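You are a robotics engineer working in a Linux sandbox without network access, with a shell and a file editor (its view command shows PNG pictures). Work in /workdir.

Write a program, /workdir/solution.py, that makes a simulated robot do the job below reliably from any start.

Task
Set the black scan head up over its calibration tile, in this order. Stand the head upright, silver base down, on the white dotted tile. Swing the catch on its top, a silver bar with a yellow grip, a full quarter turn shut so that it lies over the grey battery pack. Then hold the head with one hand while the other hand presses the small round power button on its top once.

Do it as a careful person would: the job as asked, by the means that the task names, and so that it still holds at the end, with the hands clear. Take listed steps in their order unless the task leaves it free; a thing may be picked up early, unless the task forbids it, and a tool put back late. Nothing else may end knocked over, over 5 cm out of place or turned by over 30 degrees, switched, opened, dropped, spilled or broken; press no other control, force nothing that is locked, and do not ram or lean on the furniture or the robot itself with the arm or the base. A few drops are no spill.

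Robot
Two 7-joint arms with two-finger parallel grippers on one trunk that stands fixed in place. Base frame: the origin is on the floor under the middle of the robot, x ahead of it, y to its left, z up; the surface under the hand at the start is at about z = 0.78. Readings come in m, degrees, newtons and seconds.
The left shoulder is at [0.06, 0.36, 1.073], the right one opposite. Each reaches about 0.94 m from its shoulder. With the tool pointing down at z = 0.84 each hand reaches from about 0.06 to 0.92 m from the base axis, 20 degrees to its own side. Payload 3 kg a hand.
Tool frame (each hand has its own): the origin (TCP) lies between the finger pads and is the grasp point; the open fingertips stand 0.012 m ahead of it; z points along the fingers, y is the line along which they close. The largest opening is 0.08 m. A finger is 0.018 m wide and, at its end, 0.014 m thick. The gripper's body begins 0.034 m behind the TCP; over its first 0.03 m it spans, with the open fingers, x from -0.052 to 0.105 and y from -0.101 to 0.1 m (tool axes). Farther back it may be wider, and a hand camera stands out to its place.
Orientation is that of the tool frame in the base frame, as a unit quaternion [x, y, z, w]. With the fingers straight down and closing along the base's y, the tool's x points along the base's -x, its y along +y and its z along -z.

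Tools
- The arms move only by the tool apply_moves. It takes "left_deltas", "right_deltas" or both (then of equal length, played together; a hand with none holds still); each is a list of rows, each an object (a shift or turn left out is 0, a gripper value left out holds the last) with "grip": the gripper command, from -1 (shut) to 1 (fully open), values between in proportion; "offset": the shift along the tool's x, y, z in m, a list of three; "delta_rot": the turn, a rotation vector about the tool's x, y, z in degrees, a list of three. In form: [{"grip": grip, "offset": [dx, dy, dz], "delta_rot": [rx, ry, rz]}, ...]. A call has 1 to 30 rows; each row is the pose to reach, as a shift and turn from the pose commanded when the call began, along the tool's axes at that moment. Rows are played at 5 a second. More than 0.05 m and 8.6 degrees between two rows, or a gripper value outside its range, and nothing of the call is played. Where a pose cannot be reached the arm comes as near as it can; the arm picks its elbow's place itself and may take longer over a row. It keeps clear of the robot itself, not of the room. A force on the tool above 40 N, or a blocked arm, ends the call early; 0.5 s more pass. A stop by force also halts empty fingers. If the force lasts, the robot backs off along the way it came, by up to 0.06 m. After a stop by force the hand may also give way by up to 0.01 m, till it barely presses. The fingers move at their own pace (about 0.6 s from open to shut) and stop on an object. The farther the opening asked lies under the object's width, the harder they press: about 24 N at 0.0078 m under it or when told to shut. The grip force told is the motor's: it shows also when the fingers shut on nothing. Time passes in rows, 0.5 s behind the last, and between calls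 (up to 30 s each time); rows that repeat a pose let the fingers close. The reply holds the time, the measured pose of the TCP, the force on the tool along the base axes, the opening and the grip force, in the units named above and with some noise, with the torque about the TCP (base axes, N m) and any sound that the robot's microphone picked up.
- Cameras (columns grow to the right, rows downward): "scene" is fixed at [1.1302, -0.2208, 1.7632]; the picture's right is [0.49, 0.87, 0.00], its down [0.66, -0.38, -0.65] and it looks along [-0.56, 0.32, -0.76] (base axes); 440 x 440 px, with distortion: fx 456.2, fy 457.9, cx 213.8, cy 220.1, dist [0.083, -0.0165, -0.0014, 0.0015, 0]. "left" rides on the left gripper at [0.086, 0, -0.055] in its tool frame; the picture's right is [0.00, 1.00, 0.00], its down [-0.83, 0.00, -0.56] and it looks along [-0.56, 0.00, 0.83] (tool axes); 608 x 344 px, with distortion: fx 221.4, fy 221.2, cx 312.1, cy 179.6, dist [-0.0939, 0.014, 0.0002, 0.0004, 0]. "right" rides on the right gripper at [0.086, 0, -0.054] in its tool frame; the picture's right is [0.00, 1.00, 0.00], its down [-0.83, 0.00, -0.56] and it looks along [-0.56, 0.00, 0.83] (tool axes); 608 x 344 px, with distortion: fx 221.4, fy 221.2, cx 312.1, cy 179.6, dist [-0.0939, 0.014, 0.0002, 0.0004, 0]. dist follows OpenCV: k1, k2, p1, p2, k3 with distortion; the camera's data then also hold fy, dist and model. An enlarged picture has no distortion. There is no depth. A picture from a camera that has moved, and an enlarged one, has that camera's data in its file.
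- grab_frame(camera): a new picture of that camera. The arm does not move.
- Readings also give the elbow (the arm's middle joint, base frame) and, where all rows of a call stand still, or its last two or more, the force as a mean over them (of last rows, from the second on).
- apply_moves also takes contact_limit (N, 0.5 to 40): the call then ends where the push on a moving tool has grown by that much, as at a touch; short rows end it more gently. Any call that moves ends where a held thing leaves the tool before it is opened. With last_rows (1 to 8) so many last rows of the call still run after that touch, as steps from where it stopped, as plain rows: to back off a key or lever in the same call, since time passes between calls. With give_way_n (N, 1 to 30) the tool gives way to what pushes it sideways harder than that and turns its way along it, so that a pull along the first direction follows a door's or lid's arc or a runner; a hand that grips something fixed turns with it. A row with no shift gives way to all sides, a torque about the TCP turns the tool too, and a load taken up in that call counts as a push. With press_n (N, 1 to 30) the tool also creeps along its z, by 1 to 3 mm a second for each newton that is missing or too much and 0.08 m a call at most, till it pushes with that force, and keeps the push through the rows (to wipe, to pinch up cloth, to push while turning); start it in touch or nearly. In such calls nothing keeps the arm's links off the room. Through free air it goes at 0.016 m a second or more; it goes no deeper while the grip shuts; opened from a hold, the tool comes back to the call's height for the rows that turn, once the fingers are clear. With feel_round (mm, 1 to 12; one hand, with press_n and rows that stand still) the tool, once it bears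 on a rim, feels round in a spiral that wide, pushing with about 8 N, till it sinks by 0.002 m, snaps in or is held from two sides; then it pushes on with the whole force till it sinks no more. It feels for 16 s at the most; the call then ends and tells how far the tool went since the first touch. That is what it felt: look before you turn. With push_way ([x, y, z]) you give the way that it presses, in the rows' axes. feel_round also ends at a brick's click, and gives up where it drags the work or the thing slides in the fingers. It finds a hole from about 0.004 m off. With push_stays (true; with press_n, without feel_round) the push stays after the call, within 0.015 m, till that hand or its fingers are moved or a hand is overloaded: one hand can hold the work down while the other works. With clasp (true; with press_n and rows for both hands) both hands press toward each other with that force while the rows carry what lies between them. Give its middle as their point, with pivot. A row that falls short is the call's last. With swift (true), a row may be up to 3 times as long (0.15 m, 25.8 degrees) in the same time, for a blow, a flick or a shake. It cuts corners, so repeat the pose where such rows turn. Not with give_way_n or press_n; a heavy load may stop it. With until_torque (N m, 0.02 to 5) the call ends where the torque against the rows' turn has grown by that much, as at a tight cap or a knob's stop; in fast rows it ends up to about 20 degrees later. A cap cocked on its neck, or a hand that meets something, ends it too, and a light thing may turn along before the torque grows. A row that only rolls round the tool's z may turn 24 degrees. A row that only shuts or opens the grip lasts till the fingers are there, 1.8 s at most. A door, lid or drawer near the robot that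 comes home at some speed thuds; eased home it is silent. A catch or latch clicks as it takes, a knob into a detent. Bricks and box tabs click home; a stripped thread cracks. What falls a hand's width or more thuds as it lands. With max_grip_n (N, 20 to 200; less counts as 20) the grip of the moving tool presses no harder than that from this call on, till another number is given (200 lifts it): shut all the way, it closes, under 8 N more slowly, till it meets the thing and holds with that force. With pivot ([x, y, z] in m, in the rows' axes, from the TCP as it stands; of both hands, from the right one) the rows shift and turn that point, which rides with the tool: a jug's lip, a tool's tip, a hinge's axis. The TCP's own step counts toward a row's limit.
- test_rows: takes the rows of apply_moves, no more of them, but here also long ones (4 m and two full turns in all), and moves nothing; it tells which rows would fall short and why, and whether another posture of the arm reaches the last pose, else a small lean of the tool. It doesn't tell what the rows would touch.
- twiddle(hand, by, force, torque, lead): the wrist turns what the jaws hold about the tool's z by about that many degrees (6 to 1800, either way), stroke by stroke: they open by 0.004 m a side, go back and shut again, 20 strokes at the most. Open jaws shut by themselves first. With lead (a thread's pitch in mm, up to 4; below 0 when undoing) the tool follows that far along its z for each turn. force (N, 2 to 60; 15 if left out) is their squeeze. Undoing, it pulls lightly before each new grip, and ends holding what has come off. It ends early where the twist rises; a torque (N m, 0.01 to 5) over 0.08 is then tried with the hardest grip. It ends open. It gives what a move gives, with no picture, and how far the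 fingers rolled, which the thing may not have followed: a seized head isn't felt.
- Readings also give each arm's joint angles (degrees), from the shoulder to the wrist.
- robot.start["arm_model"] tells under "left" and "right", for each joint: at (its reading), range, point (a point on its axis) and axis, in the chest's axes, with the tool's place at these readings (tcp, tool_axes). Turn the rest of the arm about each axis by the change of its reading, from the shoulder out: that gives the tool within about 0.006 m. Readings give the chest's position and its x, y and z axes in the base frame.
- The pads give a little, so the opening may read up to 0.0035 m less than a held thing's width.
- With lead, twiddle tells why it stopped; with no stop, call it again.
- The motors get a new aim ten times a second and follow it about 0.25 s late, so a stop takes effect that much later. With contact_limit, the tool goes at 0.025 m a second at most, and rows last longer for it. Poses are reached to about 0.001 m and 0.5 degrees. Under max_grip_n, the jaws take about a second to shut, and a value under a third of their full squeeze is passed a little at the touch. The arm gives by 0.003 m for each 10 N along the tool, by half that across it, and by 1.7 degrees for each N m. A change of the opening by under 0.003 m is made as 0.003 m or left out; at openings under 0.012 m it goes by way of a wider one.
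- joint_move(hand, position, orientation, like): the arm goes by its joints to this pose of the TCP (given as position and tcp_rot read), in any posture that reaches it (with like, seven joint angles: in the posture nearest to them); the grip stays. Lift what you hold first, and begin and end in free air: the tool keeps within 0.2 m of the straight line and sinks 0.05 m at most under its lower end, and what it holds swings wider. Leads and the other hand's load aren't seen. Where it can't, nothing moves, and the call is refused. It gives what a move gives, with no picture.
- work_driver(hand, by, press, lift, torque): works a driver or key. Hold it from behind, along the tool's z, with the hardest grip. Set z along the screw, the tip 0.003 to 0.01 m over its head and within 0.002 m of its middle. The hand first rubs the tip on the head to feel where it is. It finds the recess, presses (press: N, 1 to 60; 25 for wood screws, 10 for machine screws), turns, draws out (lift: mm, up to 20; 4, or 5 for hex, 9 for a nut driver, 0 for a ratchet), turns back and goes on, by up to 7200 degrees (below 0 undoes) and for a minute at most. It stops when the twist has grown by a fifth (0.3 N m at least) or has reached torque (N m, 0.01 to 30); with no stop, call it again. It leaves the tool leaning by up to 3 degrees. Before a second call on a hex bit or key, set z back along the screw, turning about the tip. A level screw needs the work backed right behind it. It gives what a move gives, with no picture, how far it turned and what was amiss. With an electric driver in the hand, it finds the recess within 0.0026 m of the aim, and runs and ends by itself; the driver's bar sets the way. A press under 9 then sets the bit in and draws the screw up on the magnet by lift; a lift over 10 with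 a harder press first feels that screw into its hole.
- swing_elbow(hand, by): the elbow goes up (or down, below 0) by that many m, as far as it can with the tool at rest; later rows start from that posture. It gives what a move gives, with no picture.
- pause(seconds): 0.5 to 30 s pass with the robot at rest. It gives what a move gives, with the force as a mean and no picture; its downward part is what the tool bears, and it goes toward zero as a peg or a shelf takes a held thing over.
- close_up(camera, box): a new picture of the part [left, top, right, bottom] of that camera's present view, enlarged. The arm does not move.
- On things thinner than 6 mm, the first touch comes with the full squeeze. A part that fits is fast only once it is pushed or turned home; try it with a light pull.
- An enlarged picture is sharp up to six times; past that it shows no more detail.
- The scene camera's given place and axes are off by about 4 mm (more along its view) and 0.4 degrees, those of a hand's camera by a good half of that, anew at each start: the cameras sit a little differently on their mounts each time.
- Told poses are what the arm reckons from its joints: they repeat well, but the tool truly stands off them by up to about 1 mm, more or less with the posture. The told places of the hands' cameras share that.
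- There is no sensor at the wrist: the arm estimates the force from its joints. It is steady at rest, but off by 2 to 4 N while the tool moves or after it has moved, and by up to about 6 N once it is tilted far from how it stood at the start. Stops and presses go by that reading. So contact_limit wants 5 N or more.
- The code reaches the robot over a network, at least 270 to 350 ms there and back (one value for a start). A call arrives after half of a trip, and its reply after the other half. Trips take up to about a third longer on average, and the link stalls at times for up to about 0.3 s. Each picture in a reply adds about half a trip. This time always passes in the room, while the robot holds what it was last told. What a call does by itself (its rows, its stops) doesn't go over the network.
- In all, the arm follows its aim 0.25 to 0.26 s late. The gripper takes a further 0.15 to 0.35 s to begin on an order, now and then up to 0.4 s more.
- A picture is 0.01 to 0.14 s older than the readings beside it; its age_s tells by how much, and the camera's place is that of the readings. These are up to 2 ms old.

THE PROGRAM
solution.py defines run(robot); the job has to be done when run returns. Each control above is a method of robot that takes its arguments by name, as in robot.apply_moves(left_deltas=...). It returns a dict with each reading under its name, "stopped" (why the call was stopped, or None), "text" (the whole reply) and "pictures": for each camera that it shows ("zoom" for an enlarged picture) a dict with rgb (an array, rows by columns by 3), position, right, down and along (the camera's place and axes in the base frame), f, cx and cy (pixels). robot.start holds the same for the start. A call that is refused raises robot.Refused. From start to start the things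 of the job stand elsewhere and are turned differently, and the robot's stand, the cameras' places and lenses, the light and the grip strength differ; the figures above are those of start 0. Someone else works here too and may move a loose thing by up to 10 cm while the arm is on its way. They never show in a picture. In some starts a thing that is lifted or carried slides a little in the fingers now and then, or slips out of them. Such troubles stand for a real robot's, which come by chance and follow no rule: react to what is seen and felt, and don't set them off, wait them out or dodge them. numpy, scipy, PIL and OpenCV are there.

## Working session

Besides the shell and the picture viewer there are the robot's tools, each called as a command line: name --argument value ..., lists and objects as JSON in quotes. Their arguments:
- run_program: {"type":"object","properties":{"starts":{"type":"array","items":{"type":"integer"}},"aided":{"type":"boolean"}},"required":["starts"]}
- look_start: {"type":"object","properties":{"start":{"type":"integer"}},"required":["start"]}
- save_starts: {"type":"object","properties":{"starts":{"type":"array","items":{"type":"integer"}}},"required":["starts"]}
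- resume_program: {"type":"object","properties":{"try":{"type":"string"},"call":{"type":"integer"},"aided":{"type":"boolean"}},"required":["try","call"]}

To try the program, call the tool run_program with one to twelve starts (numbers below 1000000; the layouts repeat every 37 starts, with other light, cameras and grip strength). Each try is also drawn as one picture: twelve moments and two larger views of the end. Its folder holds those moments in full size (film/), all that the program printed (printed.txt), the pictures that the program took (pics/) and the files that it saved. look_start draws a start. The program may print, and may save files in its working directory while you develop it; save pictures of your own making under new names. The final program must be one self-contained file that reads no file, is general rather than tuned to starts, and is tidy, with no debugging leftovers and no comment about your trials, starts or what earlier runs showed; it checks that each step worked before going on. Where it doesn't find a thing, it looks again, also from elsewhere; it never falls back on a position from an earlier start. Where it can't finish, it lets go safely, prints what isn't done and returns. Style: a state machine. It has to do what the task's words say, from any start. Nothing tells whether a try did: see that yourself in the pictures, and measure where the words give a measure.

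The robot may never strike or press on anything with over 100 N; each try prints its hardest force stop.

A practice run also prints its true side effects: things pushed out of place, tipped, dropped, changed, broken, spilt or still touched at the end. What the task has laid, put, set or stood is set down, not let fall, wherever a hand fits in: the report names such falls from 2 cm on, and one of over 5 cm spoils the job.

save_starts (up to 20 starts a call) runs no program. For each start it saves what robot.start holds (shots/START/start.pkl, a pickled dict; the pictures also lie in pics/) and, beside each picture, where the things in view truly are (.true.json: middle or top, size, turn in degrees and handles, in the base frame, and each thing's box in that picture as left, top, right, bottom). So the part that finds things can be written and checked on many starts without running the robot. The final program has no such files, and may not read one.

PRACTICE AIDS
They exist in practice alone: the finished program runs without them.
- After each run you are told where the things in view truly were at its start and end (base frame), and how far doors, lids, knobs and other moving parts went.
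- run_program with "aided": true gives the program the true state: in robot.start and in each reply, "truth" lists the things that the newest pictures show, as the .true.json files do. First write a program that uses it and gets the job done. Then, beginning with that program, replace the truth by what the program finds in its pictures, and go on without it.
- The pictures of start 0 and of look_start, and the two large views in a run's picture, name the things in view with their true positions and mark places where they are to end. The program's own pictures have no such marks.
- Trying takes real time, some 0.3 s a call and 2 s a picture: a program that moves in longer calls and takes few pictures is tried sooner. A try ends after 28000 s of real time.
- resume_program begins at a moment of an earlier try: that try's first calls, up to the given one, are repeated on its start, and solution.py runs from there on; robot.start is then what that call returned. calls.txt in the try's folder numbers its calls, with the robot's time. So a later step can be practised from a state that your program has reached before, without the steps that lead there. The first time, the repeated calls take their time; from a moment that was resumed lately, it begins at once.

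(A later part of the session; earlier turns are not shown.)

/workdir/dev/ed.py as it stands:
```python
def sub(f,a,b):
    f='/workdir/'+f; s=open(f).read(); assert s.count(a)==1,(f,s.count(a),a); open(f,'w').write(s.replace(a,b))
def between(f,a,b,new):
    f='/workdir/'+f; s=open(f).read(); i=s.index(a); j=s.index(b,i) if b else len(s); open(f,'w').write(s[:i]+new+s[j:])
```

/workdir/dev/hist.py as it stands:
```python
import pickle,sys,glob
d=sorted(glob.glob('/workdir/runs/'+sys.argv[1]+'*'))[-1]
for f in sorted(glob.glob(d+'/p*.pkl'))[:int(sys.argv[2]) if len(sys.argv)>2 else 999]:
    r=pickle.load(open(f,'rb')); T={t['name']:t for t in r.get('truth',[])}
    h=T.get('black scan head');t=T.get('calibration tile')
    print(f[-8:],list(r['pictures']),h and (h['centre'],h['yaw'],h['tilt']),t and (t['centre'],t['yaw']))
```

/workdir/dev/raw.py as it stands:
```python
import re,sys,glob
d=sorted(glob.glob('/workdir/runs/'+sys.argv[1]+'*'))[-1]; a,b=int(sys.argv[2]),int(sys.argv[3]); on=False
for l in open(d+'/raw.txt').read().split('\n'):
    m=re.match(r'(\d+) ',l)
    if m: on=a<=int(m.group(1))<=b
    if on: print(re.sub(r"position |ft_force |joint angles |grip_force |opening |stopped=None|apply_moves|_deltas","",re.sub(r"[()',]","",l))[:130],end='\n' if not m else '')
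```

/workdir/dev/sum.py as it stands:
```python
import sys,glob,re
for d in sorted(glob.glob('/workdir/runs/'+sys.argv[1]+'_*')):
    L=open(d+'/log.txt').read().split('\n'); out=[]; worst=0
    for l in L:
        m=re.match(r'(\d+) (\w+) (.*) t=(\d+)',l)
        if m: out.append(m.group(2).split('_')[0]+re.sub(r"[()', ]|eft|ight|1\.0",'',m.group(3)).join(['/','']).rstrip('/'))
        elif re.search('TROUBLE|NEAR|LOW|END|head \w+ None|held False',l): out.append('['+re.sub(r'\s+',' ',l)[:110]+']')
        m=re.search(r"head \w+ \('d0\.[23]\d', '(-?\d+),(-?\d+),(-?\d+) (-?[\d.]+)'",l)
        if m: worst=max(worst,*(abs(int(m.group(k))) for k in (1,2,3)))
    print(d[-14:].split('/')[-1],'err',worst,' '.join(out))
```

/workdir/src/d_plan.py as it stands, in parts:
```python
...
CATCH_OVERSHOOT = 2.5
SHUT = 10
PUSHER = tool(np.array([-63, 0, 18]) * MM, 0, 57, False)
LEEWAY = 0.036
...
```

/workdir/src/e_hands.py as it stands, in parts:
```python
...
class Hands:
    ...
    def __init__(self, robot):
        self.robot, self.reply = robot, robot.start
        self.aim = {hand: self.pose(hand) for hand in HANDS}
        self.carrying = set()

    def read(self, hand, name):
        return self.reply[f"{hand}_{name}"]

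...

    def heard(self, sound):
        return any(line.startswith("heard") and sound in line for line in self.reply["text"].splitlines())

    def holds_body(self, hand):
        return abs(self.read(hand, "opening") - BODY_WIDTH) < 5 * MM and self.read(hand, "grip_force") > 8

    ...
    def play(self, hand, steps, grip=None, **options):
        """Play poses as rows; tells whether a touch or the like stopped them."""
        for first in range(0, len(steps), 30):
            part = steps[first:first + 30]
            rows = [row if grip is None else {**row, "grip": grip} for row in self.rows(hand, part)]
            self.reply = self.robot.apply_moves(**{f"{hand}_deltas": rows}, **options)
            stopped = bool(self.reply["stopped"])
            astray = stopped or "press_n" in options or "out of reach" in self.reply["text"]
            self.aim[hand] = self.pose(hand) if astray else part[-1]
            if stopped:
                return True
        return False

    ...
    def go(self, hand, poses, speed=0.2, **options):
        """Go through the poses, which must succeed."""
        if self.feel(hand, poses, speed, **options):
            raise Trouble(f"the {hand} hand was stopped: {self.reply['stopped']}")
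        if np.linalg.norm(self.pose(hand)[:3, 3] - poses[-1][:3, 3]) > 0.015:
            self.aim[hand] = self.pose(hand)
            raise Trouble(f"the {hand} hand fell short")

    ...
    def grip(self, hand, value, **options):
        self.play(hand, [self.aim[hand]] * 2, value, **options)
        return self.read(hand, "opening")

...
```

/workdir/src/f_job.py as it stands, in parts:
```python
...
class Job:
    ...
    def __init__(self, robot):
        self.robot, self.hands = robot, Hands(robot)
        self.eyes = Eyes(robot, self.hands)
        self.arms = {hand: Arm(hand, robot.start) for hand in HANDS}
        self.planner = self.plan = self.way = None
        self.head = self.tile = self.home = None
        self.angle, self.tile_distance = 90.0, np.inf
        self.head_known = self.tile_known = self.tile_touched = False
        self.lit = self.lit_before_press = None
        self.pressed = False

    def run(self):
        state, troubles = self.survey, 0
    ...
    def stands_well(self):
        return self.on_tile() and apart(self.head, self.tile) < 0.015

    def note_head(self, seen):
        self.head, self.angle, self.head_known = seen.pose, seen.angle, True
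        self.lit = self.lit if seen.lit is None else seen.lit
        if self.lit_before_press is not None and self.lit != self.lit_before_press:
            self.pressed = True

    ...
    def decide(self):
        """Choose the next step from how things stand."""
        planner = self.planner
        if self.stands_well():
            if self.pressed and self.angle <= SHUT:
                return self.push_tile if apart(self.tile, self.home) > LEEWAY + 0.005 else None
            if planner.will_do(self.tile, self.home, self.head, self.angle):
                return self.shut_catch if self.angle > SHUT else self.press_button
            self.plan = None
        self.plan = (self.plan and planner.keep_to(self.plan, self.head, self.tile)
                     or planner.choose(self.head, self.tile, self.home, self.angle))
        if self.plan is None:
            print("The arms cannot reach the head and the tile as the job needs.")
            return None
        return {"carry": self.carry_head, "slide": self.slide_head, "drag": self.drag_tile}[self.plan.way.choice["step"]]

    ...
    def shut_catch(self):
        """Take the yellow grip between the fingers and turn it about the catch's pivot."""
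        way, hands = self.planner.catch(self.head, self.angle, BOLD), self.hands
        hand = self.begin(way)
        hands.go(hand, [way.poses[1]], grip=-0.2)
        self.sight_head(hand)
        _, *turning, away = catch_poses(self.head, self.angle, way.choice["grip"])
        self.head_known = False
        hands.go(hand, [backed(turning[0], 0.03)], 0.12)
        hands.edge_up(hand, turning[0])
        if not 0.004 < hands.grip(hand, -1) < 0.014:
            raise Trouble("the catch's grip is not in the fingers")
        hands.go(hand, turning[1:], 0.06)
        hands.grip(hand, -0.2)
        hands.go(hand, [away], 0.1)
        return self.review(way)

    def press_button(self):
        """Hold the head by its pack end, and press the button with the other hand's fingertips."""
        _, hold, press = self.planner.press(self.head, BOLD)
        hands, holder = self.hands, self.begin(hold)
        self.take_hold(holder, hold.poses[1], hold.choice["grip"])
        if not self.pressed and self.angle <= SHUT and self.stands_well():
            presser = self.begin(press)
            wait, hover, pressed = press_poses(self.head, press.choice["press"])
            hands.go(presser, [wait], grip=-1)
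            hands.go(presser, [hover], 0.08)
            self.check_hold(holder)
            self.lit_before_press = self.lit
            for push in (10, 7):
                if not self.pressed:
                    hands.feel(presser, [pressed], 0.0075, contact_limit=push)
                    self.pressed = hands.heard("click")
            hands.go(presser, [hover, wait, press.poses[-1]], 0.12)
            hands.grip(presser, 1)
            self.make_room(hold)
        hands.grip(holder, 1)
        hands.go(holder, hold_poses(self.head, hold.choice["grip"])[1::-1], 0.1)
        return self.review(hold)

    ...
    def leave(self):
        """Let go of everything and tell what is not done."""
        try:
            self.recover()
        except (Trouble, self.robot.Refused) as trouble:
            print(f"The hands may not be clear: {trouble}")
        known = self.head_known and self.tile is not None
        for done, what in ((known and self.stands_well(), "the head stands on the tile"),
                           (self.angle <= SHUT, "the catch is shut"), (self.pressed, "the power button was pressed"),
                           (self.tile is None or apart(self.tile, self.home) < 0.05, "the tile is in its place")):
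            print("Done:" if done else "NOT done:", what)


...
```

```bash
cd /workdir; cat > /tmp/e.py <<'E'
exec(open('/workdir/dev/ed.py').read())
sub('src/e_hands.py','''        self.carrying = set()
''','''        self.carrying = set()
        self.clicks = 0
''')
between('src/e_hands.py','    def heard(','    def holds_body','')
sub('src/e_hands.py','''            stopped = bool(self.reply["stopped"])
''','''            self.clicks += sum(line.startswith("heard") and "click" in line for line in self.reply["text"].splitlines())
            stopped = bool(self.reply["stopped"])
''')
sub('src/d_plan.py','SHUT = 10\n','NEARLY_SHUT = 12\n')
sub('src/d_plan.py','angle > SHUT','angle > 0')
sub('src/f_job.py','''        self.pressed = False

''','''        self.latched = self.pressed = False

''')
sub('src/f_job.py','''        self.head, self.angle, self.head_known = seen.pose, seen.angle, True
''','''        """Take a sighting of the head in. Its catch counts as shut only once it has been turned home."""
        self.head, self.head_known = seen.pose, True
        self.latched = self.latched and seen.angle < NEARLY_SHUT
        self.angle = 0.0 if self.latched else max(seen.angle, 2.0)
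''')
sub('src/f_job.py','if self.pressed and self.angle <= SHUT:','if self.latched and self.pressed:')
sub('src/f_job.py','return self.shut_catch if self.angle > SHUT else self.press_button','return self.press_button if self.latched else self.shut_catch')
sub('src/f_job.py','''        hands.go(hand, turning[1:], 0.06)
        hands.grip(hand, -0.2)
''','''        clicks = hands.clicks
        hands.go(hand, turning[1:], 0.06)
        hands.grip(hand, -0.2)
        self.latched = hands.clicks > clicks or self.angle < NEARLY_SHUT
''')
sub('src/f_job.py','if not self.pressed and self.angle <= SHUT and self.stands_well():','if self.latched and self.stands_well() and not self.pressed:')
sub('src/f_job.py','''            self.lit_before_press = self.lit
''','''            self.lit_before_press, clicks = self.lit, hands.clicks
''')
sub('src/f_job.py','self.pressed = hands.heard("click")','self.pressed = hands.clicks > clicks')
sub('src/f_job.py','(self.angle <= SHUT, "the catch is shut")','(self.latched, "the catch is shut")')
E
python3 /tmp/e.py; grep -n "SHUT\|heard" src/*; sh dev/build.sh log; cat src/c_arm.py src/b_z_bench.py
```

```text
src/d_plan.py:12:NEARLY_SHUT = 12
src/e_hands.py:37:            self.clicks += sum(line.startswith("heard") and "click" in line for line in self.reply["text"].splitlines())
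src/f_job.py:46:        self.latched = self.latched and seen.angle < NEARLY_SHUT
src/f_job.py:285:        self.latched = hands.clicks > clicks or self.angle < NEARLY_SHUT
1624 solution.py

# ---------------------------------------------------------------- the arms

# Balls round the gripper and the wrist, as x, y, z and radius in the tool's frame.
HAND_BALLS = np.array([[0, y, -56, 24] for y in range(-80, 81, 20)] + [[0, y, -80, 30] for y in (-70, -35, 35, 70)]
                      + [[-41, 0, -60, 16], [-41, 0, -78, 16], [92, 0, -71, 23], [55, 0, -88, 15],
                         [0, 0, -125, 48], [0, 0, -170, 52], [0, 0, -220, 57]]) * MM
# Balls round the forearm: the share of the way from elbow to wrist, the shift along the wrist's hinge, the radius.
FOREARM_BALLS = np.array([[0.4, 0, 0.065], [0.7, -0.06, 0.055], [1, 0, 0.06], [1, -0.07, 0.06]])
EASY_POSTURE = np.array([0, 0, 0, 100, 0, 90, 0])
ALOFT_Z = BENCH_Z + 0.38


def crossing(axis):
    """The matrix that gives axis x vector for rows of vectors."""
    x, y, z = axis
    return np.array([[0, z, -y], [-z, 0, x], [y, -x, 0]])


def dots(a, b):
    return np.einsum("...i,...i", a, b)


def spin(axis, angle, vectors):
    """Vectors turned about one axis by angles in radians."""
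    along = vectors @ np.outer(axis, axis)
    return along + (vectors - along) * np.cos(angle)[:, None] + vectors @ crossing(axis) * np.sin(angle)[:, None]


def angle_about(axis, a, b):
    return np.arctan2(dots(a @ crossing(axis), b), dots(a, b) - (a @ axis) * (b @ axis))


def two_turns(outer, inner, a, b):
    """Both pairs of angles about two crossed axes that turn a into b; NaN where there are none."""
    a, b = (np.vstack([vectors, vectors]) for vectors in np.broadcast_arrays(a, b))
    u, v = b @ outer, a @ inner
    with np.errstate(invalid="ignore"):
        w = np.repeat([1, -1], len(a) // 2) * np.sqrt(dots(a, a) - u * u - v * v)
    between = np.column_stack([u, v, w]) @ [outer, inner, inner @ crossing(outer)]
    return angle_about(outer, between, b), angle_about(inner, a, between)


def hand_balls(frame):
    return np.column_stack([placed(frame, HAND_BALLS[:, :3]), HAND_BALLS[:, 3]])


def gap_to_head(balls, head, boxes=HEAD_HULL):
    """The least distance of each set of balls from the head."""
    centres = placed(inverse(head), balls[..., :3])[..., None, :]
    outside = np.maximum(np.maximum(boxes[:, 0] - centres, centres - boxes[:, 1]), 0)
    return (np.linalg.norm(outside, axis=-1).min(-1) - balls[..., 3]).min(-1)


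def gap_between(first, second):
    return (np.linalg.norm(first[:, None, :3] - second[:, :3], axis=-1) - first[:, None, 3] - second[:, 3]).min()


@dataclass
class Way:
    """A way through tool poses that an arm can follow; `posture` is how it begins."""
    hand: str
    poses: list
    cost: float
    posture: np.ndarray
    steps: list
    balls: list
    choice: dict = field(default_factory=dict)

    def balls_at(self, index):
        """The balls round the arm at one of the poses."""
        return self.balls[np.argmin([abs(step - self.poses[index]).max() for step in self.steps])]


class Arm:
    """The kinematics of one arm."""

    def __init__(self, hand, start):
        model = start["arm_model"][hand]
        chest = pose(start["chest position"], np.transpose(start["chest axes"]))
        self.hand = hand
        self.at, self.range = np.array(model["at"]), np.array(model["range"])
        self.points = placed(chest, model["point"])
        self.axes = np.array(model["axis"]) @ chest[:3, :3].T
        self.to_rest = inverse(chest @ pose(model["tcp"], np.transpose(model["tool_axes"])))
        self.shoulder, self.elbow, self.wrist = self.points[[0, 3, 4]]
        self.upper, self.lower = (np.linalg.norm(end - self.elbow) for end in (self.shoulder, self.wrist))
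        self.straight = angle_about(self.axes[3], self.wrist - self.elbow, self.elbow - self.shoulder)
        wrist = placed(self.to_rest, self.wrist)
        self.wrist_back, self.wrist_aside = -wrist[2], np.hypot(*wrist[:2])

    def spare(self, poses):
        """How much reach the arm has to spare at each pose."""
        poses = np.asarray(poses)
        along = poses[..., :3, 2]
        line = poses[..., :3, 3] - self.wrist_back * along - self.shoulder
        ahead = dots(line, along)
        return self.upper + self.lower - np.hypot(ahead, np.sqrt(dots(line, line) - ahead ** 2) - self.wrist_aside)

    def aloft(self, frame):
        """A pose above the given one, from which the arm is free to swing."""
        out = (frame[:3, 3] - self.shoulder) * [1, 1, 0]
        inward = np.clip(np.linalg.norm(out) - 0.62, 0, 0.1)
        return moved(frame, [0, 0, max(ALOFT_Z - frame[2, 3], 0.02)] - inward * unit(bearing(out)))

    def rest(self):
        """The way to a pose high up on the arm's own side."""
        outward = 20 * np.sign(self.shoulder[1])
        return self.way([tool(self.shoulder + 0.32 * unit(outward) + [0, 0, 0.3], outward, 90, False)], [], 0)

    def postures(self, poses, margin):
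        """All postures that reach the poses within the joints' ranges, with the last joint in small steps.

        Gives for each the number of its pose, its joint angles, its elbow and the balls round its forearm.
        """
        axes, middle, half = self.axes, self.range.mean(1), np.ptp(self.range, axis=1) / 2
        motion = np.asarray(poses) @ self.to_rest
        steps = np.radians(np.arange(margin - half[6], half[6] - margin, 3) + middle[6] - self.at[6])
        number, turns = np.repeat(np.arange(len(poses)), len(steps)), np.tile(steps, len(poses))[:, None]

        def readings():
            joints = slice(7 - turns.shape[1], 7)
            return wrap(self.at[joints] + np.degrees(turns) - middle[joints]) + middle[joints]

        def in_range():
            joints = slice(7 - turns.shape[1], 7)
            return (abs(readings() - middle[joints]) <= half[joints] - margin + 1e-6).all(1)

        def from_hand(vector, joints):
            """Where a vector fixed to an earlier link points, given the turns of the joints after it."""
            for joint in joints:
                vector = spin(axes[joint], -turns[:, joint - 7], vector)
            return np.einsum("nij,nj->ni", motion[number, :3, :3], vector)

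        up, down = self.shoulder - self.elbow, self.wrist - self.elbow
        shoulder = np.einsum("nji,nj->ni", motion[:, :3, :3], self.shoulder - motion[:, :3, 3])
        line = spin(axes[6], turns[:, 0], shoulder[number] - self.points[6]) + self.points[6] - self.wrist
        cosine = (dots(line, line) - self.upper ** 2 - self.lower ** 2) / (2 * self.upper * self.lower)
        number, turns, line, cosine = (values[abs(cosine) < 1] for values in (number, turns, line, cosine))
        fourth = self.straight + np.arccos(cosine)
        wrist_turns = two_turns(axes[4], axes[5], line, spin(axes[3], -fourth, up) - down)
        number, turns = np.tile(number, 2), np.column_stack([np.tile(fourth, 2), *wrist_turns, np.tile(turns[:, 0], 2)])
        keep = in_range()
        number, turns = number[keep], turns[keep]

        along, across = from_hand(axes[2], range(3, 7)), from_hand(axes[3], range(3, 7))
        first, second = two_turns(axes[0], axes[1], axes[2], along)
        third = angle_about(axes[2], axes[3], spin(axes[1], -second, spin(axes[0], -first, np.tile(across, (2, 1)))))
        number, turns = np.tile(number, 2), np.column_stack([first, second, third, np.tile(turns, (2, 1))])
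        keep = in_range()
        number, turns = number[keep], turns[keep]
        elbows = self.shoulder - from_hand(up, range(3, 7))
        lines = np.stack([from_hand(down, range(4, 7)), from_hand(axes[5], [6])], 1)
        centres = elbows[:, None] + FOREARM_BALLS[:, :2] @ lines
        return number, readings(), elbows, np.dstack([centres, np.tile(FOREARM_BALLS[:, 2], (len(centres), 1))])

    def reaches(self, poses, care):
        """Whether some posture reaches each of the poses. `care` scales the margins to be kept."""
        return self.spare(poses).min() > 0.012 * care and len(set(self.postures(poses, 8 * care)[0])) == len(poses)

    def way(self, poses, heads, care):
        """The way through the poses from the best first posture, or None.

        From there on the robot moves its joints as little as it can. `heads` are the poses that
        the head takes meanwhile.
        """
        if not self.reaches(poses, care):
            return None
        steps = [poses[0]] + in_steps(poses[0], poses[1:], 0.08, 20)
        number, joints, elbows, forearms = self.postures(steps, 8 * care)
        margins = np.minimum(joints - self.range[:, 0], self.range[:, 1] - joints)
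        bend = joints[:, 3] - self.at[3] - np.degrees(self.straight)
        strain = (np.exp(-margins / 15).sum(1) + 2 * np.exp(-bend / 20)
                  + 4 * np.maximum(self.shoulder[2] + 0.1 - elbows[:, 2], 0)
                  + 0.1 * (((joints - EASY_POSTURE) / 90)[:, :5] ** 2).sum(1))
        lowest = (forearms[..., 2] - forearms[..., 3]).min(1) - BENCH_Z
        tracks, costs = [np.flatnonzero(number == 0)], 0.0
        for k, step in enumerate(steps):
            here = np.flatnonzero(number == k)
            if not len(here):
                return None
            jumps = cdist(joints[tracks[-1]], joints[here])
            now, jump = here[jumps.argmin(1)], jumps.min(1)
            clear = lowest[now] > 0.045 + 0.025 * care
            if heads and lowest[now].min() < 0.23:
                clear &= gap_to_head(forearms[now], min(heads, key=lambda head: apart(head, step))) > 0.01 + 0.01 * care
            costs = costs + np.where(clear & (jump < 55), strain[now] + (jump / 60) ** 2, np.inf)
            tracks.append(now)
            if not np.isfinite(costs.min()):
                return None
        picks = [track[costs.argmin()] for track in tracks[1:]]
        balls = [np.vstack([hand_balls(step), forearms[pick]]) for step, pick in zip(steps, picks)]
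        return Way(self.hand, poses, costs.min() / len(steps), joints[picks[0]], steps, balls)


class Bench:
    """A map of where the bench top is bare, from the hands' views; the scene's fills in round the head."""
    CELL = 0.01

    def __init__(self, views, head, tile):
        points = plane(WORK_AREA[0], 0.9, self.CELL, BENCH_Z)
        to_head, to_tile = (np.linalg.norm(points[..., :2] - frame[:2, 3], axis=-1) for frame in (head, tile))
        votes, shaded = np.zeros(to_head.shape), to_tile < 0.095
        for camera, view in views:
            colours = np.log(view.sample(cv2.medianBlur(view.rgb, 3), points) + 10)
            behind = hidden(points.reshape(-1, 3), view.eye, head, HEAD_HULL + [[-0.025], [0.025]])
            behind = behind.reshape(votes.shape)
            seen = ~np.isnan(colours[..., 0]) & (to_tile > 0.095) & ~behind
            near = seen & (np.minimum(to_head, to_tile) < 0.2)
            if near.sum() < 100:
                continue
            light = np.nan_to_num(colours.mean(-1))
            usual = np.median(colours[near & (light >= np.median(light[near]))], axis=0)
            tint = abs(colours - usual - (light - usual.mean())[..., None]).max(-1)
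            streak = light - ndimage.median_filter(light, 7) > 0.18
            bare = ((light - usual.mean() > -0.7) & (ndimage.morphological_gradient(light, 3) < 0.6)
                    & ~ndimage.binary_dilation(seen & (streak | (tint > 0.1))))
            votes += seen * np.where(bare, 1, -0.6) * (1 if camera in HANDS else 0.1 * (to_head < 0.3))
            shaded |= behind & (camera in HANDS)
        bare = ndimage.median_filter((votes > 0) | ((votes == 0) & shaded), 3)
        enclosed = ndimage.distance_transform_edt(ndimage.distance_transform_edt(~bare) < 7) > 8
        self.not_bare, self.things = points[~bare][:, :2], points[~bare & enclosed][:, :2]

    @staticmethod
    def misses(cells, start, end, radius):
        """Whether a disc misses the cells all the way, or comes no nearer to them than where it starts."""
        at_start = gaps_to_line(cells, start, start).min(initial=1) - Bench.CELL / 2
        return bool(gaps_to_line(cells, start, end).min(initial=1) > min(radius, max(at_start, radius / 2)))

    def is_bare(self, start, end, radius):
        return self.misses(self.not_bare, start, end, radius)

    def is_free(self, start, end, radius):
        """Like is_bare, but the disc may pass beyond the bench's edge."""
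        return self.misses(self.things, start, end, radius)
```

run_program --starts '[81,90,39,46,47,48,49,51,52,54,55,56]' --aided true

```text
start 81: the program ran to its end; ended at 162 s after 88 calls; force stops 0; side effects: none; picture: runs/022_start81/film.png
truly, at the start (base frame, m): black scan head middle [0.47, -0.096, 0.868], turned -75.0 degrees; calibration tile middle [0.666, 0.122, 0.788], turned -21.0 degrees; pack catch lever middle [0.458, -0.1, 0.964], turned to 90.0 degrees (shut 0.0, open 90.0); scan head power button middle [0.501, -0.137, 0.923], slid to -0.0 (shut 0.0, open 0.002); battery pack middle [0.46, -0.059, 0.939], turned -75.0 degrees; wire brush middle [0.576, -0.371, 0.8], turned 139.0 degrees
truly, at the end (base frame, m): black scan head middle [0.668, 0.123, 0.884], turned 84.0 degrees; calibration tile middle [0.666, 0.122, 0.788], turned -21.0 degrees; pack catch lever middle [0.667, 0.112, 0.98], turned to -0.0 degrees (shut 0.0, open 90.0); scan head power button middle [0.655, 0.173, 0.939], slid to -0.0 (shut 0.0, open 0.002); battery pack middle [0.664, 0.085, 0.955], turned 84.0 degrees
truly, parts that move: pack catch lever turns from 0 (shut) to 90 (open) degrees: 90 at the start, -0 to 90 on the way, -0 at the end; scan head power button slides from 0 (shut) to 2 (open) mm: -0 at the start, -0 to 1.5 on the way, -0 at the end
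Done: the head stands on the tile
Done: the catch is shut
Done: the power button was pressed
Done: the tile is in its place

start 90: the program ran to its end; ended at 189 s after 99 calls; force stops 0; side effects: none; picture: runs/022_start90/film.png
truly, at the start (base frame, m): black scan head middle [0.461, -0.078, 0.868], turned 65.0 degrees; calibration tile middle [0.881, 0.273, 0.788], turned -37.0 degrees; pack catch lever middle [0.473, -0.082, 0.964], turned to 90.0 degrees (shut 0.0, open 90.0); scan head power button middle [0.464, -0.026, 0.923], slid to -0.0 (shut 0.0, open 0.002); battery pack middle [0.445, -0.113, 0.939], turned 65.0 degrees
truly, at the end (base frame, m): black scan head middle [0.881, 0.278, 0.884], turned 124.0 degrees; calibration tile middle [0.883, 0.271, 0.788], turned -57.0 degrees; pack catch lever middle [0.887, 0.269, 0.98], turned to 0.0 degrees (shut 0.0, open 90.0); scan head power button middle [0.838, 0.308, 0.939], slid to -0.0 (shut 0.0, open 0.002); battery pack middle [0.902, 0.247, 0.955], turned 124.0 degrees
truly, parts that move: pack catch lever turns from 0 (shut) to 90 (open) degrees: 90 at the start, -0 to 90 on the way, 0 at the end; scan head power button slides from 0 (shut) to 2 (open) mm: -0 at the start, -0 to 1.4 on the way, -0 at the end
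Done: the head stands on the tile
Done: the catch is shut
Done: the power button was pressed
Done: the tile is in its place

start 39: the program ran to its end; ended at 204 s after 111 calls; force stops 0; side effects: none; picture: runs/022_start39/film.png
truly, at the start (base frame, m): black scan head middle [0.52, 0.064, 0.868], turned -77.0 degrees; calibration tile middle [0.779, 0.351, 0.788], turned -55.0 degrees; pack catch lever middle [0.509, 0.059, 0.964], turned to 90.0 degrees (shut 0.0, open 90.0); scan head power button middle [0.55, 0.02, 0.923], slid to -0.0 (shut 0.0, open 0.002); battery pack middle [0.512, 0.101, 0.939], turned -77.0 degrees
truly, at the end (base frame, m): black scan head middle [0.784, 0.35, 0.884], turned -45.0 degrees; calibration tile middle [0.78, 0.35, 0.788], turned -46.0 degrees; pack catch lever middle [0.777, 0.358, 0.98], turned to 0.0 degrees (shut 0.0, open 90.0); scan head power button middle [0.832, 0.329, 0.939], slid to -0.0 (shut 0.0, open 0.002); battery pack middle [0.758, 0.377, 0.955], turned -45.0 degrees
truly, parts that move: pack catch lever turns from 0 (shut) to 90 (open) degrees: 90 at the start, -0 to 90 on the way, 0 at the end; scan head power button slides from 0 (shut) to 2 (open) mm: -0 at the start, -0 to 1.5 on the way, -0 at the end
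Done: the head stands on the tile
Done: the catch is shut
Done: the power button was pressed
Done: the tile is in its place

start 46: the program ran to its end; ended at 110 s after 63 calls; force stops 0; side effects: none; picture: runs/022_start46/film.png
truly, at the start (base frame, m): black scan head middle [0.506, -0.021, 0.868], turned 40.0 degrees; calibration tile middle [0.728, 0.129, 0.788], turned -101.0 degrees; pack catch lever middle [0.515, -0.03, 0.964], turned to 90.0 degrees (shut 0.0, open 90.0); scan head power button middle [0.531, 0.024, 0.923], slid to -0.0 (shut 0.0, open 0.002); battery pack middle [0.476, -0.046, 0.939], turned 40.0 degrees
truly, at the end (base frame, m): black scan head middle [0.726, 0.132, 0.884], turned 95.0 degrees; calibration tile middle [0.728, 0.129, 0.788], turned -101.0 degrees; pack catch lever middle [0.727, 0.121, 0.98], turned to 0.0 degrees (shut 0.0, open 90.0); scan head power button middle [0.703, 0.178, 0.939], slid to -0.0 (shut 0.0, open 0.002); battery pack middle [0.73, 0.094, 0.955], turned 95.0 degrees
truly, parts that move: pack catch lever turns from 0 (shut) to 90 (open) degrees: 90 at the start, -0 to 90 on the way, 0 at the end; scan head power button slides from 0 (shut) to 2 (open) mm: -0 at the start, -0 to 1.5 on the way, -0 at the end
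Done: the head stands on the tile
Done: the catch is shut
Done: the power button was pressed
Done: the tile is in its place

start 47: the program ran to its end; ended at 112 s after 65 calls; force stops 0; side effects: none; picture: runs/022_start47/film.png
truly, at the start (base frame, m): black scan head middle [0.604, -0.008, 0.868], turned 62.0 degrees; calibration tile middle [0.682, 0.199, 0.788], turned -56.0 degrees; pack catch lever middle [0.616, -0.013, 0.964], turned to 90.0 degrees (shut 0.0, open 90.0); scan head power button middle [0.61, 0.044, 0.923], slid to -0.0 (shut 0.0, open 0.002); battery pack middle [0.586, -0.042, 0.939], turned 62.0 degrees
truly, at the end (base frame, m): black scan head middle [0.683, 0.207, 0.884], turned 79.0 degrees; calibration tile middle [0.682, 0.2, 0.788], turned -56.0 degrees; pack catch lever middle [0.681, 0.196, 0.98], turned to 0.0 degrees (shut 0.0, open 90.0); scan head power button middle [0.673, 0.258, 0.939], slid to -0.0 (shut 0.0, open 0.002); battery pack middle [0.676, 0.17, 0.955], turned 79.0 degrees
truly, parts that move: pack catch lever turns from 0 (shut) to 90 (open) degrees: 90 at the start, -0 to 90 on the way, 0 at the end; scan head power button slides from 0 (shut) to 2 (open) mm: -0 at the start, -0 to 1.4 on the way, -0 at the end
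Done: the head stands on the tile
Done: the catch is shut
Done: the power button was pressed
Done: the tile is in its place

start 48: the program ran to its end; ended at 117 s after 63 calls; force stops 0; side effects: none; picture: runs/022_start48/film.png
truly, at the start (base frame, m): black scan head middle [0.691, -0.137, 0.868], turned -111.0 degrees; calibration tile middle [0.739, 0.141, 0.788], turned -18.0 degrees; pack catch lever middle [0.679, -0.134, 0.964], turned to 90.0 degrees (shut 0.0, open 90.0); scan head power button middle [0.692, -0.189, 0.923], slid to -0.0 (shut 0.0, open 0.002); battery pack middle [0.705, -0.101, 0.939], turned -111.0 degrees
truly, at the end (base frame, m): black scan head middle [0.737, 0.139, 0.884], turned -93.0 degrees; calibration tile middle [0.739, 0.141, 0.788], turned -18.0 degrees; pack catch lever middle [0.738, 0.15, 0.98], turned to 0.0 degrees (shut 0.0, open 90.0); scan head power button middle [0.754, 0.09, 0.939], slid to -0.0 (shut 0.0, open 0.002); battery pack middle [0.739, 0.177, 0.955], turned -93.0 degrees
truly, parts that move: pack catch lever turns from 0 (shut) to 90 (open) degrees: 90 at the start, -0 to 90 on the way, 0 at the end; scan head power button slides from 0 (shut) to 2 (open) mm: -0 at the start, -0 to 1.4 on the way, -0 at the end
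Done: the head stands on the tile
Done: the catch is shut
Done: the power button was pressed
Done: the tile is in its place

start 49: the program ran to its end; ended at 166 s after 97 calls; force stops 0; side effects: none; picture: runs/022_start49/film.png
truly, at the start (base frame, m): black scan head middle [0.502, 0.016, 0.868], turned 150.0 degrees; calibration tile middle [0.823, 0.168, 0.788], turned -165.0 degrees; pack catch lever middle [0.506, 0.027, 0.964], turned to 90.0 degrees (shut 0.0, open 90.0); scan head power button middle [0.45, 0.023, 0.923], slid to -0.0 (shut 0.0, open 0.002); battery pack middle [0.535, -0.003, 0.939], turned 150.0 degrees
truly, at the end (base frame, m): black scan head middle [0.822, 0.163, 0.884], turned -83.0 degrees; calibration tile middle [0.824, 0.167, 0.788], turned -174.0 degrees; pack catch lever middle [0.821, 0.174, 0.98], turned to 0.0 degrees (shut 0.0, open 90.0); scan head power button middle [0.847, 0.118, 0.939], slid to -0.0 (shut 0.0, open 0.002); battery pack middle [0.818, 0.201, 0.955], turned -83.0 degrees
truly, parts that move: pack catch lever turns from 0 (shut) to 90 (open) degrees: 90 at the start, -0 to 90 on the way, 0 at the end; scan head power button slides from 0 (shut) to 2 (open) mm: -0 at the start, -0 to 1.5 on the way, -0 at the end
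Done: the head stands on the tile
Done: the catch is shut
Done: the power button was pressed
Done: the tile is in its place

start 51: the program ran to its end; ended at 144 s after 78 calls; force stops 0; side effects: none; picture: runs/022_start51/film.png
truly, at the start (base frame, m): black scan head middle [0.744, -0.19, 0.868], turned -72.0 degrees; calibration tile middle [0.783, -0.005, 0.788], turned -50.0 degrees; pack catch lever middle [0.733, -0.196, 0.964], turned to 90.0 degrees (shut 0.0, open 90.0); scan head power button middle [0.777, -0.231, 0.923], slid to -0.0 (shut 0.0, open 0.002)
truly, at the end (base frame, m): black scan head middle [0.768, 0.008, 0.884], turned -95.0 degrees; calibration tile middle [0.763, 0.007, 0.788], turned -50.0 degrees; pack catch lever middle [0.769, 0.019, 0.98], turned to -0.0 degrees (shut 0.0, open 90.0); scan head power button middle [0.783, -0.042, 0.939], slid to -0.0 (shut 0.0, open 0.002); battery pack middle [0.772, 0.046, 0.955], turned -95.0 degrees
truly, parts that move: pack catch lever turns from 0 (shut) to 90 (open) degrees: 90 at the start, -0 to 90 on the way, -0 at the end; scan head power button slides from 0 (shut) to 2 (open) mm: -0 at the start, -0 to 1.4 on the way, -0 at the end; emergency stop button slides from 0 (shut) to 8 (open) mm: 0 at the start, 0 to 0 on the way, 0 at the end; near clamp arm turns from 0 (shut) to 55 (open) degrees: -0.3 at the start, -0.3 to -0.3 on the way, -0.3 at the end
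Done: the head stands on the tile
Done: the catch is shut
Done: the power button was pressed
Done: the tile is in its place

start 52: the program ran to its end; ended at 181 s after 104 calls; force stops 0; side effects: none; picture: runs/022_start52/film.png
truly, at the start (base frame, m): black scan head middle [0.737, -0.121, 0.868], turned 115.0 degrees; calibration tile middle [0.807, 0.059, 0.788], turned 82.0 degrees; pack catch lever middle [0.748, -0.114, 0.964], turned to 90.0 degrees (shut 0.0, open 90.0); scan head power button middle [0.699, -0.084, 0.923], slid to -0.0 (shut 0.0, open 0.002); battery pack middle [0.753, -0.155, 0.939], turned 115.0 degrees
truly, at the end (base frame, m): black scan head middle [0.78, 0.058, 0.884], turned 97.0 degrees; calibration tile middle [0.781, 0.055, 0.788], turned 82.0 degrees; pack catch lever middle [0.781, 0.047, 0.98], turned to -0.0 degrees (shut 0.0, open 90.0); scan head power button middle [0.756, 0.104, 0.939], slid to -0.0 (shut 0.0, open 0.002); battery pack middle [0.785, 0.02, 0.955], turned 97.0 degrees; marker pen middle [0.707, -0.283, 0.789], turned 147.0 degrees
truly, parts that move: pack catch lever turns from 0 (shut) to 90 (open) degrees: 90 at the start, -0 to 90 on the way, -0 at the end; scan head power button slides from 0 (shut) to 2 (open) mm: -0 at the start, -0 to 1.5 on the way, -0 at the end; emergency stop button slides from 0 (shut) to 8 (open) mm: 0 at the start, 0 to 0 on the way, 0 at the end
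carry_head: the right hand was stopped: stopped in row 7 (right hand): the held thing left the tool; the commanded pose is now the measured one
Done: the head stands on the tile
Done: the catch is shut
Done: the power button was pressed
Done: the tile is in its place

start 54: the program ran to its end; ended at 137 s after 78 calls; force stops 0; side effects: none; picture: runs/022_start54/film.png
truly, at the start (base frame, m): black scan head middle [0.485, 0.089, 0.868], turned 21.0 degrees; calibration tile middle [0.795, 0.037, 0.788], turned 25.0 degrees; pack catch lever middle [0.491, 0.077, 0.964], turned to 90.0 degrees (shut 0.0, open 90.0); scan head power button middle [0.524, 0.124, 0.923], slid to -0.0 (shut 0.0, open 0.002); battery pack middle [0.45, 0.075, 0.939], turned 21.0 degrees; marker pen middle [0.636, -0.283, 0.789], turned 147.0 degrees; wire brush middle [0.541, -0.336, 0.8], turned 139.0 degrees
truly, at the end (base frame, m): black scan head middle [0.768, 0.032, 0.884], turned 101.0 degrees; calibration tile middle [0.769, 0.029, 0.788], turned 25.0 degrees; pack catch lever middle [0.771, 0.021, 0.98], turned to 0.0 degrees (shut 0.0, open 90.0); scan head power button middle [0.74, 0.076, 0.939], slid to -0.0 (shut 0.0, open 0.002); battery pack middle [0.776, -0.005, 0.955], turned 101.0 degrees; marker pen middle [0.636, -0.283, 0.789], turned 147.0 degrees; large go gauge pin middle [0.795, -0.343, 0.817], turned 135.0 degrees
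truly, parts that move: pack catch lever turns from 0 (shut) to 90 (open) degrees: 90 at the start, -0 to 90 on the way, 0 at the end; scan head power button slides from 0 (shut) to 2 (open) mm: -0 at the start, -0 to 1.4 on the way, -0 at the end; emergency stop button slides from 0 (shut) to 8 (open) mm: 0 at the start, 0 to 0 on the way, 0 at the end; far clamp lever turns from 0 (shut) to 90 (open) degrees: 0 at the start, 0 to 0 on the way, 0 at the end; reset button slides from 0 (shut) to 4 (open) mm: -0 at the start, -0 to -0 on the way, -0 at the end
Done: the head stands on the tile
Done: the catch is shut
Done: the power button was pressed
Done: the tile is in its place

start 55: the program ran to its end; ended at 146 s after 78 calls; force stops 0; side effects: none; picture: runs/022_start55/film.png
truly, at the start (base frame, m): black scan head middle [0.529, -0.209, 0.868], turned -111.0 degrees; calibration tile middle [0.74, 0.193, 0.788], turned -153.0 degrees; pack catch lever middle [0.517, -0.206, 0.964], turned to 90.0 degrees (shut 0.0, open 90.0); scan head power button middle [0.53, -0.261, 0.923], slid to -0.0 (shut 0.0, open 0.002); battery pack middle [0.543, -0.173, 0.939], turned -111.0 degrees
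truly, at the end (base frame, m): black scan head middle [0.722, 0.174, 0.884], turned -92.0 degrees; calibration tile middle [0.722, 0.176, 0.788], turned -153.0 degrees; pack catch lever middle [0.723, 0.185, 0.98], turned to -0.0 degrees (shut 0.0, open 90.0); scan head power button middle [0.739, 0.125, 0.939], slid to -0.0 (shut 0.0, open 0.002); battery pack middle [0.724, 0.212, 0.955], turned -92.0 degrees; red thread cap middle [0.73, 0.359, 0.796], turned -83.0 degrees; welded bracket middle [0.725, 0.4, 0.815], turned -83.0 degrees
truly, parts that move: pack catch lever turns from 0 (shut) to 90 (open) degrees: 90 at the start, -0 to 90 on the way, -0 at the end; scan head power button slides from 0 (shut) to 2 (open) mm: -0 at the start, -0 to 1.5 on the way, -0 at the end; reset button slides from 0 (shut) to 4 (open) mm: -0 at the start, -0 to -0 on the way, -0 at the end; emergency stop button slides from 0 (shut) to 8 (open) mm: 0 at the start, 0 to 0 on the way, 0 at the end; hatch down button slides from 0 (shut) to 4 (open) mm: -0 at the start, -0 to -0 on the way, -0 at the end; hatch up button slides from 0 (shut) to 4 (open) mm: -0 at the start, -0 to -0 on the way, -0 at the end; air supply valve turns from 0 (shut) to 90 (open) degrees: 90 at the start, 90 to 90 on the way, 90 at the end; near clamp lever turns from 0 (shut) to 90 (open) degrees: 0 at the start, 0 to 0 on the way, 0 at the end
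Done: the head stands on the tile
Done: the catch is shut
Done: the power button was pressed
Done: the tile is in its place

start 56: the program ran to its end; ended at 144 s after 83 calls; force stops 0; side effects: none; picture: runs/022_start56/film.png
truly, at the start (base frame, m): black scan head middle [0.525, -0.025, 0.868], turned 19.0 degrees; calibration tile middle [0.728, 0.064, 0.788], turned -122.0 degrees; pack catch lever middle [0.53, -0.036, 0.964], turned to 90.0 degrees (shut 0.0, open 90.0); scan head power button middle [0.564, 0.01, 0.923], slid to -0.0 (shut 0.0, open 0.002); battery pack middle [0.489, -0.037, 0.939], turned 19.0 degrees
truly, at the end (base frame, m): black scan head middle [0.728, 0.069, 0.884], turned 90.0 degrees; calibration tile middle [0.728, 0.064, 0.788], turned -122.0 degrees; pack catch lever middle [0.728, 0.058, 0.98], turned to 0.0 degrees (shut 0.0, open 90.0); scan head power button middle [0.709, 0.117, 0.939], slid to -0.0 (shut 0.0, open 0.002); battery pack middle [0.728, 0.031, 0.955], turned 90.0 degrees; marker pen middle [0.707, -0.283, 0.789], turned 147.0 degrees; wire brush middle [0.612, -0.336, 0.8], turned 139.0 degrees
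truly, parts that move: pack catch lever turns from 0 (shut) to 90 (open) degrees: 90 at the start, -0 to 90 on the way, 0 at the end; scan head power button slides from 0 (shut) to 2 (open) mm: -0 at the start, -0 to 1.5 on the way, -0 at the end
Done: the head stands on the tile
Done: the catch is shut
Done: the power button was pressed
Done: the tile is in its place
```

```bash
cd /workdir; python3 dev/sum.py 022 2>/dev/null; cut -c1-160 runs/022_start52/log.txt; python3 dev/hist.py 022_start52 | uniq -f2; python3 dev/raw.py 022_start52 25 50 | cut -c1-250
```

```text
022_start39 err 2 survey carry/l drag/l carry/l shut press push survey recover [111 END head-tile 0,3,16 1.0 tile-home 0,-1,-0 9.3 real 327]
022_start46 err 1 survey carry/l shut press recover [63 END head-tile -0,-2,16 -164.0 tile-home -0,1,-0 0.1 real 191]
022_start47 err 1 survey carry/l shut press recover [65 END head-tile -3,3,16 135.0 tile-home -1,0,-0 0.3 real 180]
022_start48 err 2 survey carry/r shut press recover [63 END head-tile -2,-0,16 -75.0 tile-home 2,-1,0 -0.3 real 175]
022_start49 err 3 survey drag/l carry/l shut press push survey recover [97 END head-tile 2,1,16 91.0 tile-home -2,0,-0 -9.5 real 276]
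022_start51 err 2 survey drag/l carry/r shut press recover [78 END head-tile 1,6,16 -45.0 tile-home -21,-9,-0 0.3 real 236]
022_start52 err 3 survey carry/r [16 TROUBLE the right hand was stopped: stopped in row 7 (right hand): the held thing left the tool; the comman] recover survey drag/l carry/l shut press recover [104 END head-tile 0,1,16 15.0 tile-home -7,25,-0 -0.1 real 330]
022_start54 err 1 survey drag/r carry/l shut press recover [78 END head-tile -0,1,16 76.0 tile-home -27,2,-0 -0.3 real 220]
022_start55 err 1 survey drag/l carry/r shut press recover [78 END head-tile -0,-0,16 61.0 tile-home 24,8,-0 0.1 real 252]
022_start56 err 2 survey carry/l carry/l shut press recover [83 END head-tile -2,-1,16 -148.0 tile-home -1,-3,-0 -0.3 real 263]
022_start81 err 3 survey carry/r carry/l shut press recover [88 END head-tile 2,-1,16 105.0 tile-home -2,1,-0 0.6 real 263]
022_start90 err 1 survey drag/l carry/r shut press push survey recover [99 END head-tile -4,2,16 -179.0 tile-home 3,0,-0 -20.3 real 291]
0 survey  t=0 real 0
1   tile left ('d0.57', '-1,2,0 0.0')
2   tile right ('d0.76', '-2,0,-0 0.3')
3   head left ('d0.61', '1,1,0 -0.2', 'tilt 0', 90.0, True) (0, 90.0)
3 carry_head ('right', 1.0) t=0 real 15
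8   head right ('d0.32', '2,-0,0 -0.1', 'tilt 0', 90.0, True) (0, 90.0)
10   head right ('d0.26', '3,-0,0 0.0', 'tilt 0', 90.0, True) (0, 90.0)
15   held True [ 1.000e+01 -1.000e-01  1.293e+02] tilt 1.3 ('4,0,3 -0.1', 1) 28.5
16   TROUBLE the right hand was stopped: stopped in row 7 (right hand): the held thing left the tool; the commanded pose is now the measured one
16 recover  t=30 real 49
20 survey  t=38 real 67
24   tile left ('d0.92', '-3,2,0 0.1')
26   tile right None
28   head left ('d0.93', '-3,1,0 -0.0', 'tilt 0', 54.0, True) (0, 60.5)
28 drag_tile ('left', 1.0) t=38 real 97
34   tile left ('d0.33', '-0,0,0 0.1')
42   tile left ('d0.32', '0,-0,0 0.0')
43 carry_head ('left', 1.0) t=70 real 145
47   head left ('d0.32', '0,-0,0 -0.2', 'tilt 0', 62.0, True) (0, 60.5)
49   head left ('d0.26', '0,-0,0 -0.3', 'tilt 0', 56.0, True) (0, 60.5)
54   held True [ 10.6   0.2 128.8] tilt 1.2 ('3,-1,3 -0.3', 1) 28.0
56   tile left None
58   tile right None
60   tile scene ('d0.98', '3,-3,-0 0.3')
61   held True [ 10.3   0.5 128.7] tilt 1.9 ('3,1,4 0.0', 2) 28.2
63   held True [  9.8   0.4 129.2] tilt 0.7 ('2,0,2 0.3', 1) 28.2
69   head left ('d0.32', '1,-0,0 0.3', 'tilt 0', 60.0, True) (0, 60.5)
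70 shut_catch  t=115 real 235
74   head left ('d0.34', '1,-0,0 0.6', 'tilt 0', 60.0, True) (0, 60.5)
81   head left ('d0.34', '1,1,0 0.1', 'tilt 0', 2.0, True) (0, -0.0)
82 press_button  t=138 real 275
87   head right ('d0.33', '1,2,0 0.5', 'tilt 0', 2.0, True) (0, -0.0)
89   head right ('d0.27', '2,1,0 0.3', 'tilt 0', 0.0, None) (0, -0.0)
103   head right ('d0.33', '1,1,0 0.1', 'tilt 0', 0.0, False) (0, -0.0)
104 recover  t=181 real 330
104 END head-tile 0,1,16 15.0 tile-home -7,25,-0 -0.1 real 330
p001.pkl ['zoom'] ([0.737, -0.121, 0.868], 115.0, 0) ([0.807, 0.059, 0.788], 82.0)
p015.pkl ['right'] ([0.737, -0.12, 0.897], 115.0, 1) ([0.807, 0.059, 0.788], 82.0)
p021.pkl ['left'] ([0.661, -0.11, 0.868], 96.0, 0) ([0.807, 0.059, 0.788], 82.0)
p041.pkl ['left'] ([0.661, -0.11, 0.868], 96.0, 0) ([0.78, 0.055, 0.788], 82.0)
p054.pkl ['left'] ([0.661, -0.109, 0.897], 96.0, 1) ([0.78, 0.055, 0.788], 82.0)
p056.pkl ['left'] ([0.67, -0.096, 0.895], 96.0, 2) ([0.78, 0.055, 0.788], 82.0)
p063.pkl ['left'] ([0.78, 0.057, 0.896], 99.0, 1) ([0.78, 0.055, 0.788], 82.0)
p069.pkl ['left'] ([0.78, 0.056, 0.884], 99.0, 0) ([0.78, 0.055, 0.788], 82.0)
p081.pkl ['left'] ([0.781, 0.058, 0.884], 97.0, 0) ([0.781, 0.055, 0.788], 82.0)
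p103.pkl ['right'] ([0.78, 0.058, 0.884], 97.0, 0) ([0.781, 0.055, 0.788], 82.0)
29 joint_move {hand: right}     [[0.4201 -0.3598 1.2933] [-0.2 -2.3 -0.4] 0.0801 0.1 [0.2 -39.4 -4.0 125.0 8.1 85.3 -50.4]]
30 joint_move {hand: left}     [[0.697 0.1176 1.1597] [-0.9 -0.1 -0.8] 0.0801 0.1 [-51.6 48.8 90.9 100.1 -42.8 54.6 -192.9]]
32  {left: 5}     [[0.7888 0.0814 1.0153] [-0.4 -0.6 -1.1] 0.0519 0.0 [-30.0 62.1 71.4 83.3 -51.1 47.8 -196.0]]
35  {left: 8}     [[0.8068 0.0573 0.841] [-0.6 0.6 0.5] 0.0519 0.0 [-20.0 76.8 60.2 74.5 -58.5 36.8 -196.7]]
36  {left: 10 contact_limit: 7} stopped=stopped in row 10 left hand: the force on the tool changed by as much as was asked; the co    [[0.8066 0.0574 0.8111] [1.9 1.2 1.1] 0.0519 0.0 [-18.7 79.3 58.3 72.7 -58.8 34.9 -197.5]]
37  {left: 4 press_n: 15}     [[0.8067 0.0574 0.811] [-3.0 3.0 15.7] 0.0519 0.3 [-18.7 79.4 58.3 72.7 -58.7 34.6 -197.7]]
38  {left: 4 press_n: 15}     [[0.7803 0.0534 0.811] [5.5 -1.5 13.5] 0.0517 0.0 [-21.1 76.0 56.7 80.5 -60.9 31.1 -192.6]]
39  {left: 3}     [[0.7782 0.0537 0.8261] [1.1 -0.8 -0.9] 0.0519 0.0 [-21.8 74.2 57.6 81.9 -59.9 32.6 -192.4]]
40  {left: 5}     [[0.7614 0.0779 1.0062] [1.9 -1.2 -0.6] 0.0801 0.0 [-33.0 59.1 71.1 90.9 -51.6 44.6 -192.5]]
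43  {left: 5}     [[0.67 0.113 1.1525] [1.0 -0.6 -1.4] 0.0801 0.0 [-55.8 46.5 93.2 106.2 -41.9 52.2 -190.9]]
44 joint_move {hand: left}     [[0.5717 0.01 1.1599] [-0.6 0.7 -1.0] 0.0801 0.0 [110.3 23.5 -92.7 108.1 55.6 68.2 96.2]]
46  {left: 5}     [[0.6526 -0.0446 1.013] [0.0 1.2 0.4] 0.0801 0.0 [77.3 42.2 -61.4 94.6 72.2 65.0 88.6]]
48  {left: 3}     [[0.6573 -0.0764 0.9527] [0.6 0.4 -0.2] 0.0801 0.0 [74.5 49.2 -56.4 90.8 77.7 61.7 87.7]]
50  {left: 1}     [[0.6577 -0.0792 0.9483] [-0.3 0.8 -0.6] 0.0801 0.1 [74.3 49.7 -55.9 90.4 78.0 61.4 87.7]]
```

```bash
cd /workdir; python3 dev/raw.py 022_start52 12 21 | cut -c1-350; ls runs/022_start52/film; cat runs/022_start52/calls.txt | sed -n 10,24p | cut -c1-200
```

```text
12  {right: 2 contact_limit: 8}     [[0.7324 -0.1125 0.9097] [0.2 -1.6 0.3] 0.0801 0.0 [26.7 41.1 -0.2 83.8 -34.5 61.0 -69.6]]
13  {right: 2}     [[0.7324 -0.1115 0.9098] [1.1 0.9 1.6] 0.0739 27.8 [26.9 41.2 -0.3 83.7 -34.9 61.1 -69.6]]
14  {right: 3}     [[0.7336 -0.1117 0.939] [0.7 -2.9 -15.4] 0.0739 28.5 [26.6 39.1 0.2 82.9 -33.9 63.8 -71.2]]
16  {right: 10} stopped=stopped in row 7 right hand: the held thing left the tool; the commanded pose is now the measured one    [[0.6614 -0.1134 0.9432] [1.4 -3.2 -0.4] 0.0535 27.4 [30.5 32.6 -0.8 91.6 -29.7 71.6 -52.4]]
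17 joint_move {hand: left}     [[0.3605 0.4694 1.3734] [-0.1 0.0 -0.5] 0.0801 0.0 [-11.0 -34.1 -5.1 105.5 -3.0 108.2 4.2]]
18  {right: 2}     [[0.6614 -0.1132 0.9429] [0.9 -3.4 3.8] 0.0801 0.0 [30.5 32.6 -0.8 91.6 -29.7 71.6 -52.4]]
19  {right: 8}     [[0.6536 -0.0535 1.0136] [0.3 -1.7 1.2] 0.0801 0.0 [34.2 33.5 1.1 79.4 -27.8 84.0 -53.3]]
20  {right: 4}     [[0.6112 -0.0761 1.1587] [-2.4 -2.4 1.3] 0.0801 0.1 [34.8 20.4 2.0 79.0 -27.5 96.5 -58.4]]
00_0s.png
01_16s.png
02_36s.png
03_46s.png
04_57s.png
05_79s.png
06_92s.png
07_109s.png
08_121s.png
09_141s.png
10_170s.png
11_181s.png
10 18.5 s grab_frame
11 20.0 s apply_moves
12 22.6 s apply_moves
13 24.3 s apply_moves
14 26.4 s apply_moves
15 26.7 s grab_frame
16 29.6 s apply_moves
17 31.7 s joint_move
18 34.1 s apply_moves
19 36.5 s apply_moves
20 38.1 s apply_moves
21 38.4 s grab_frame
22 38.9 s grab_frame
23 39.4 s grab_frame
24 40.2 s close_up
```

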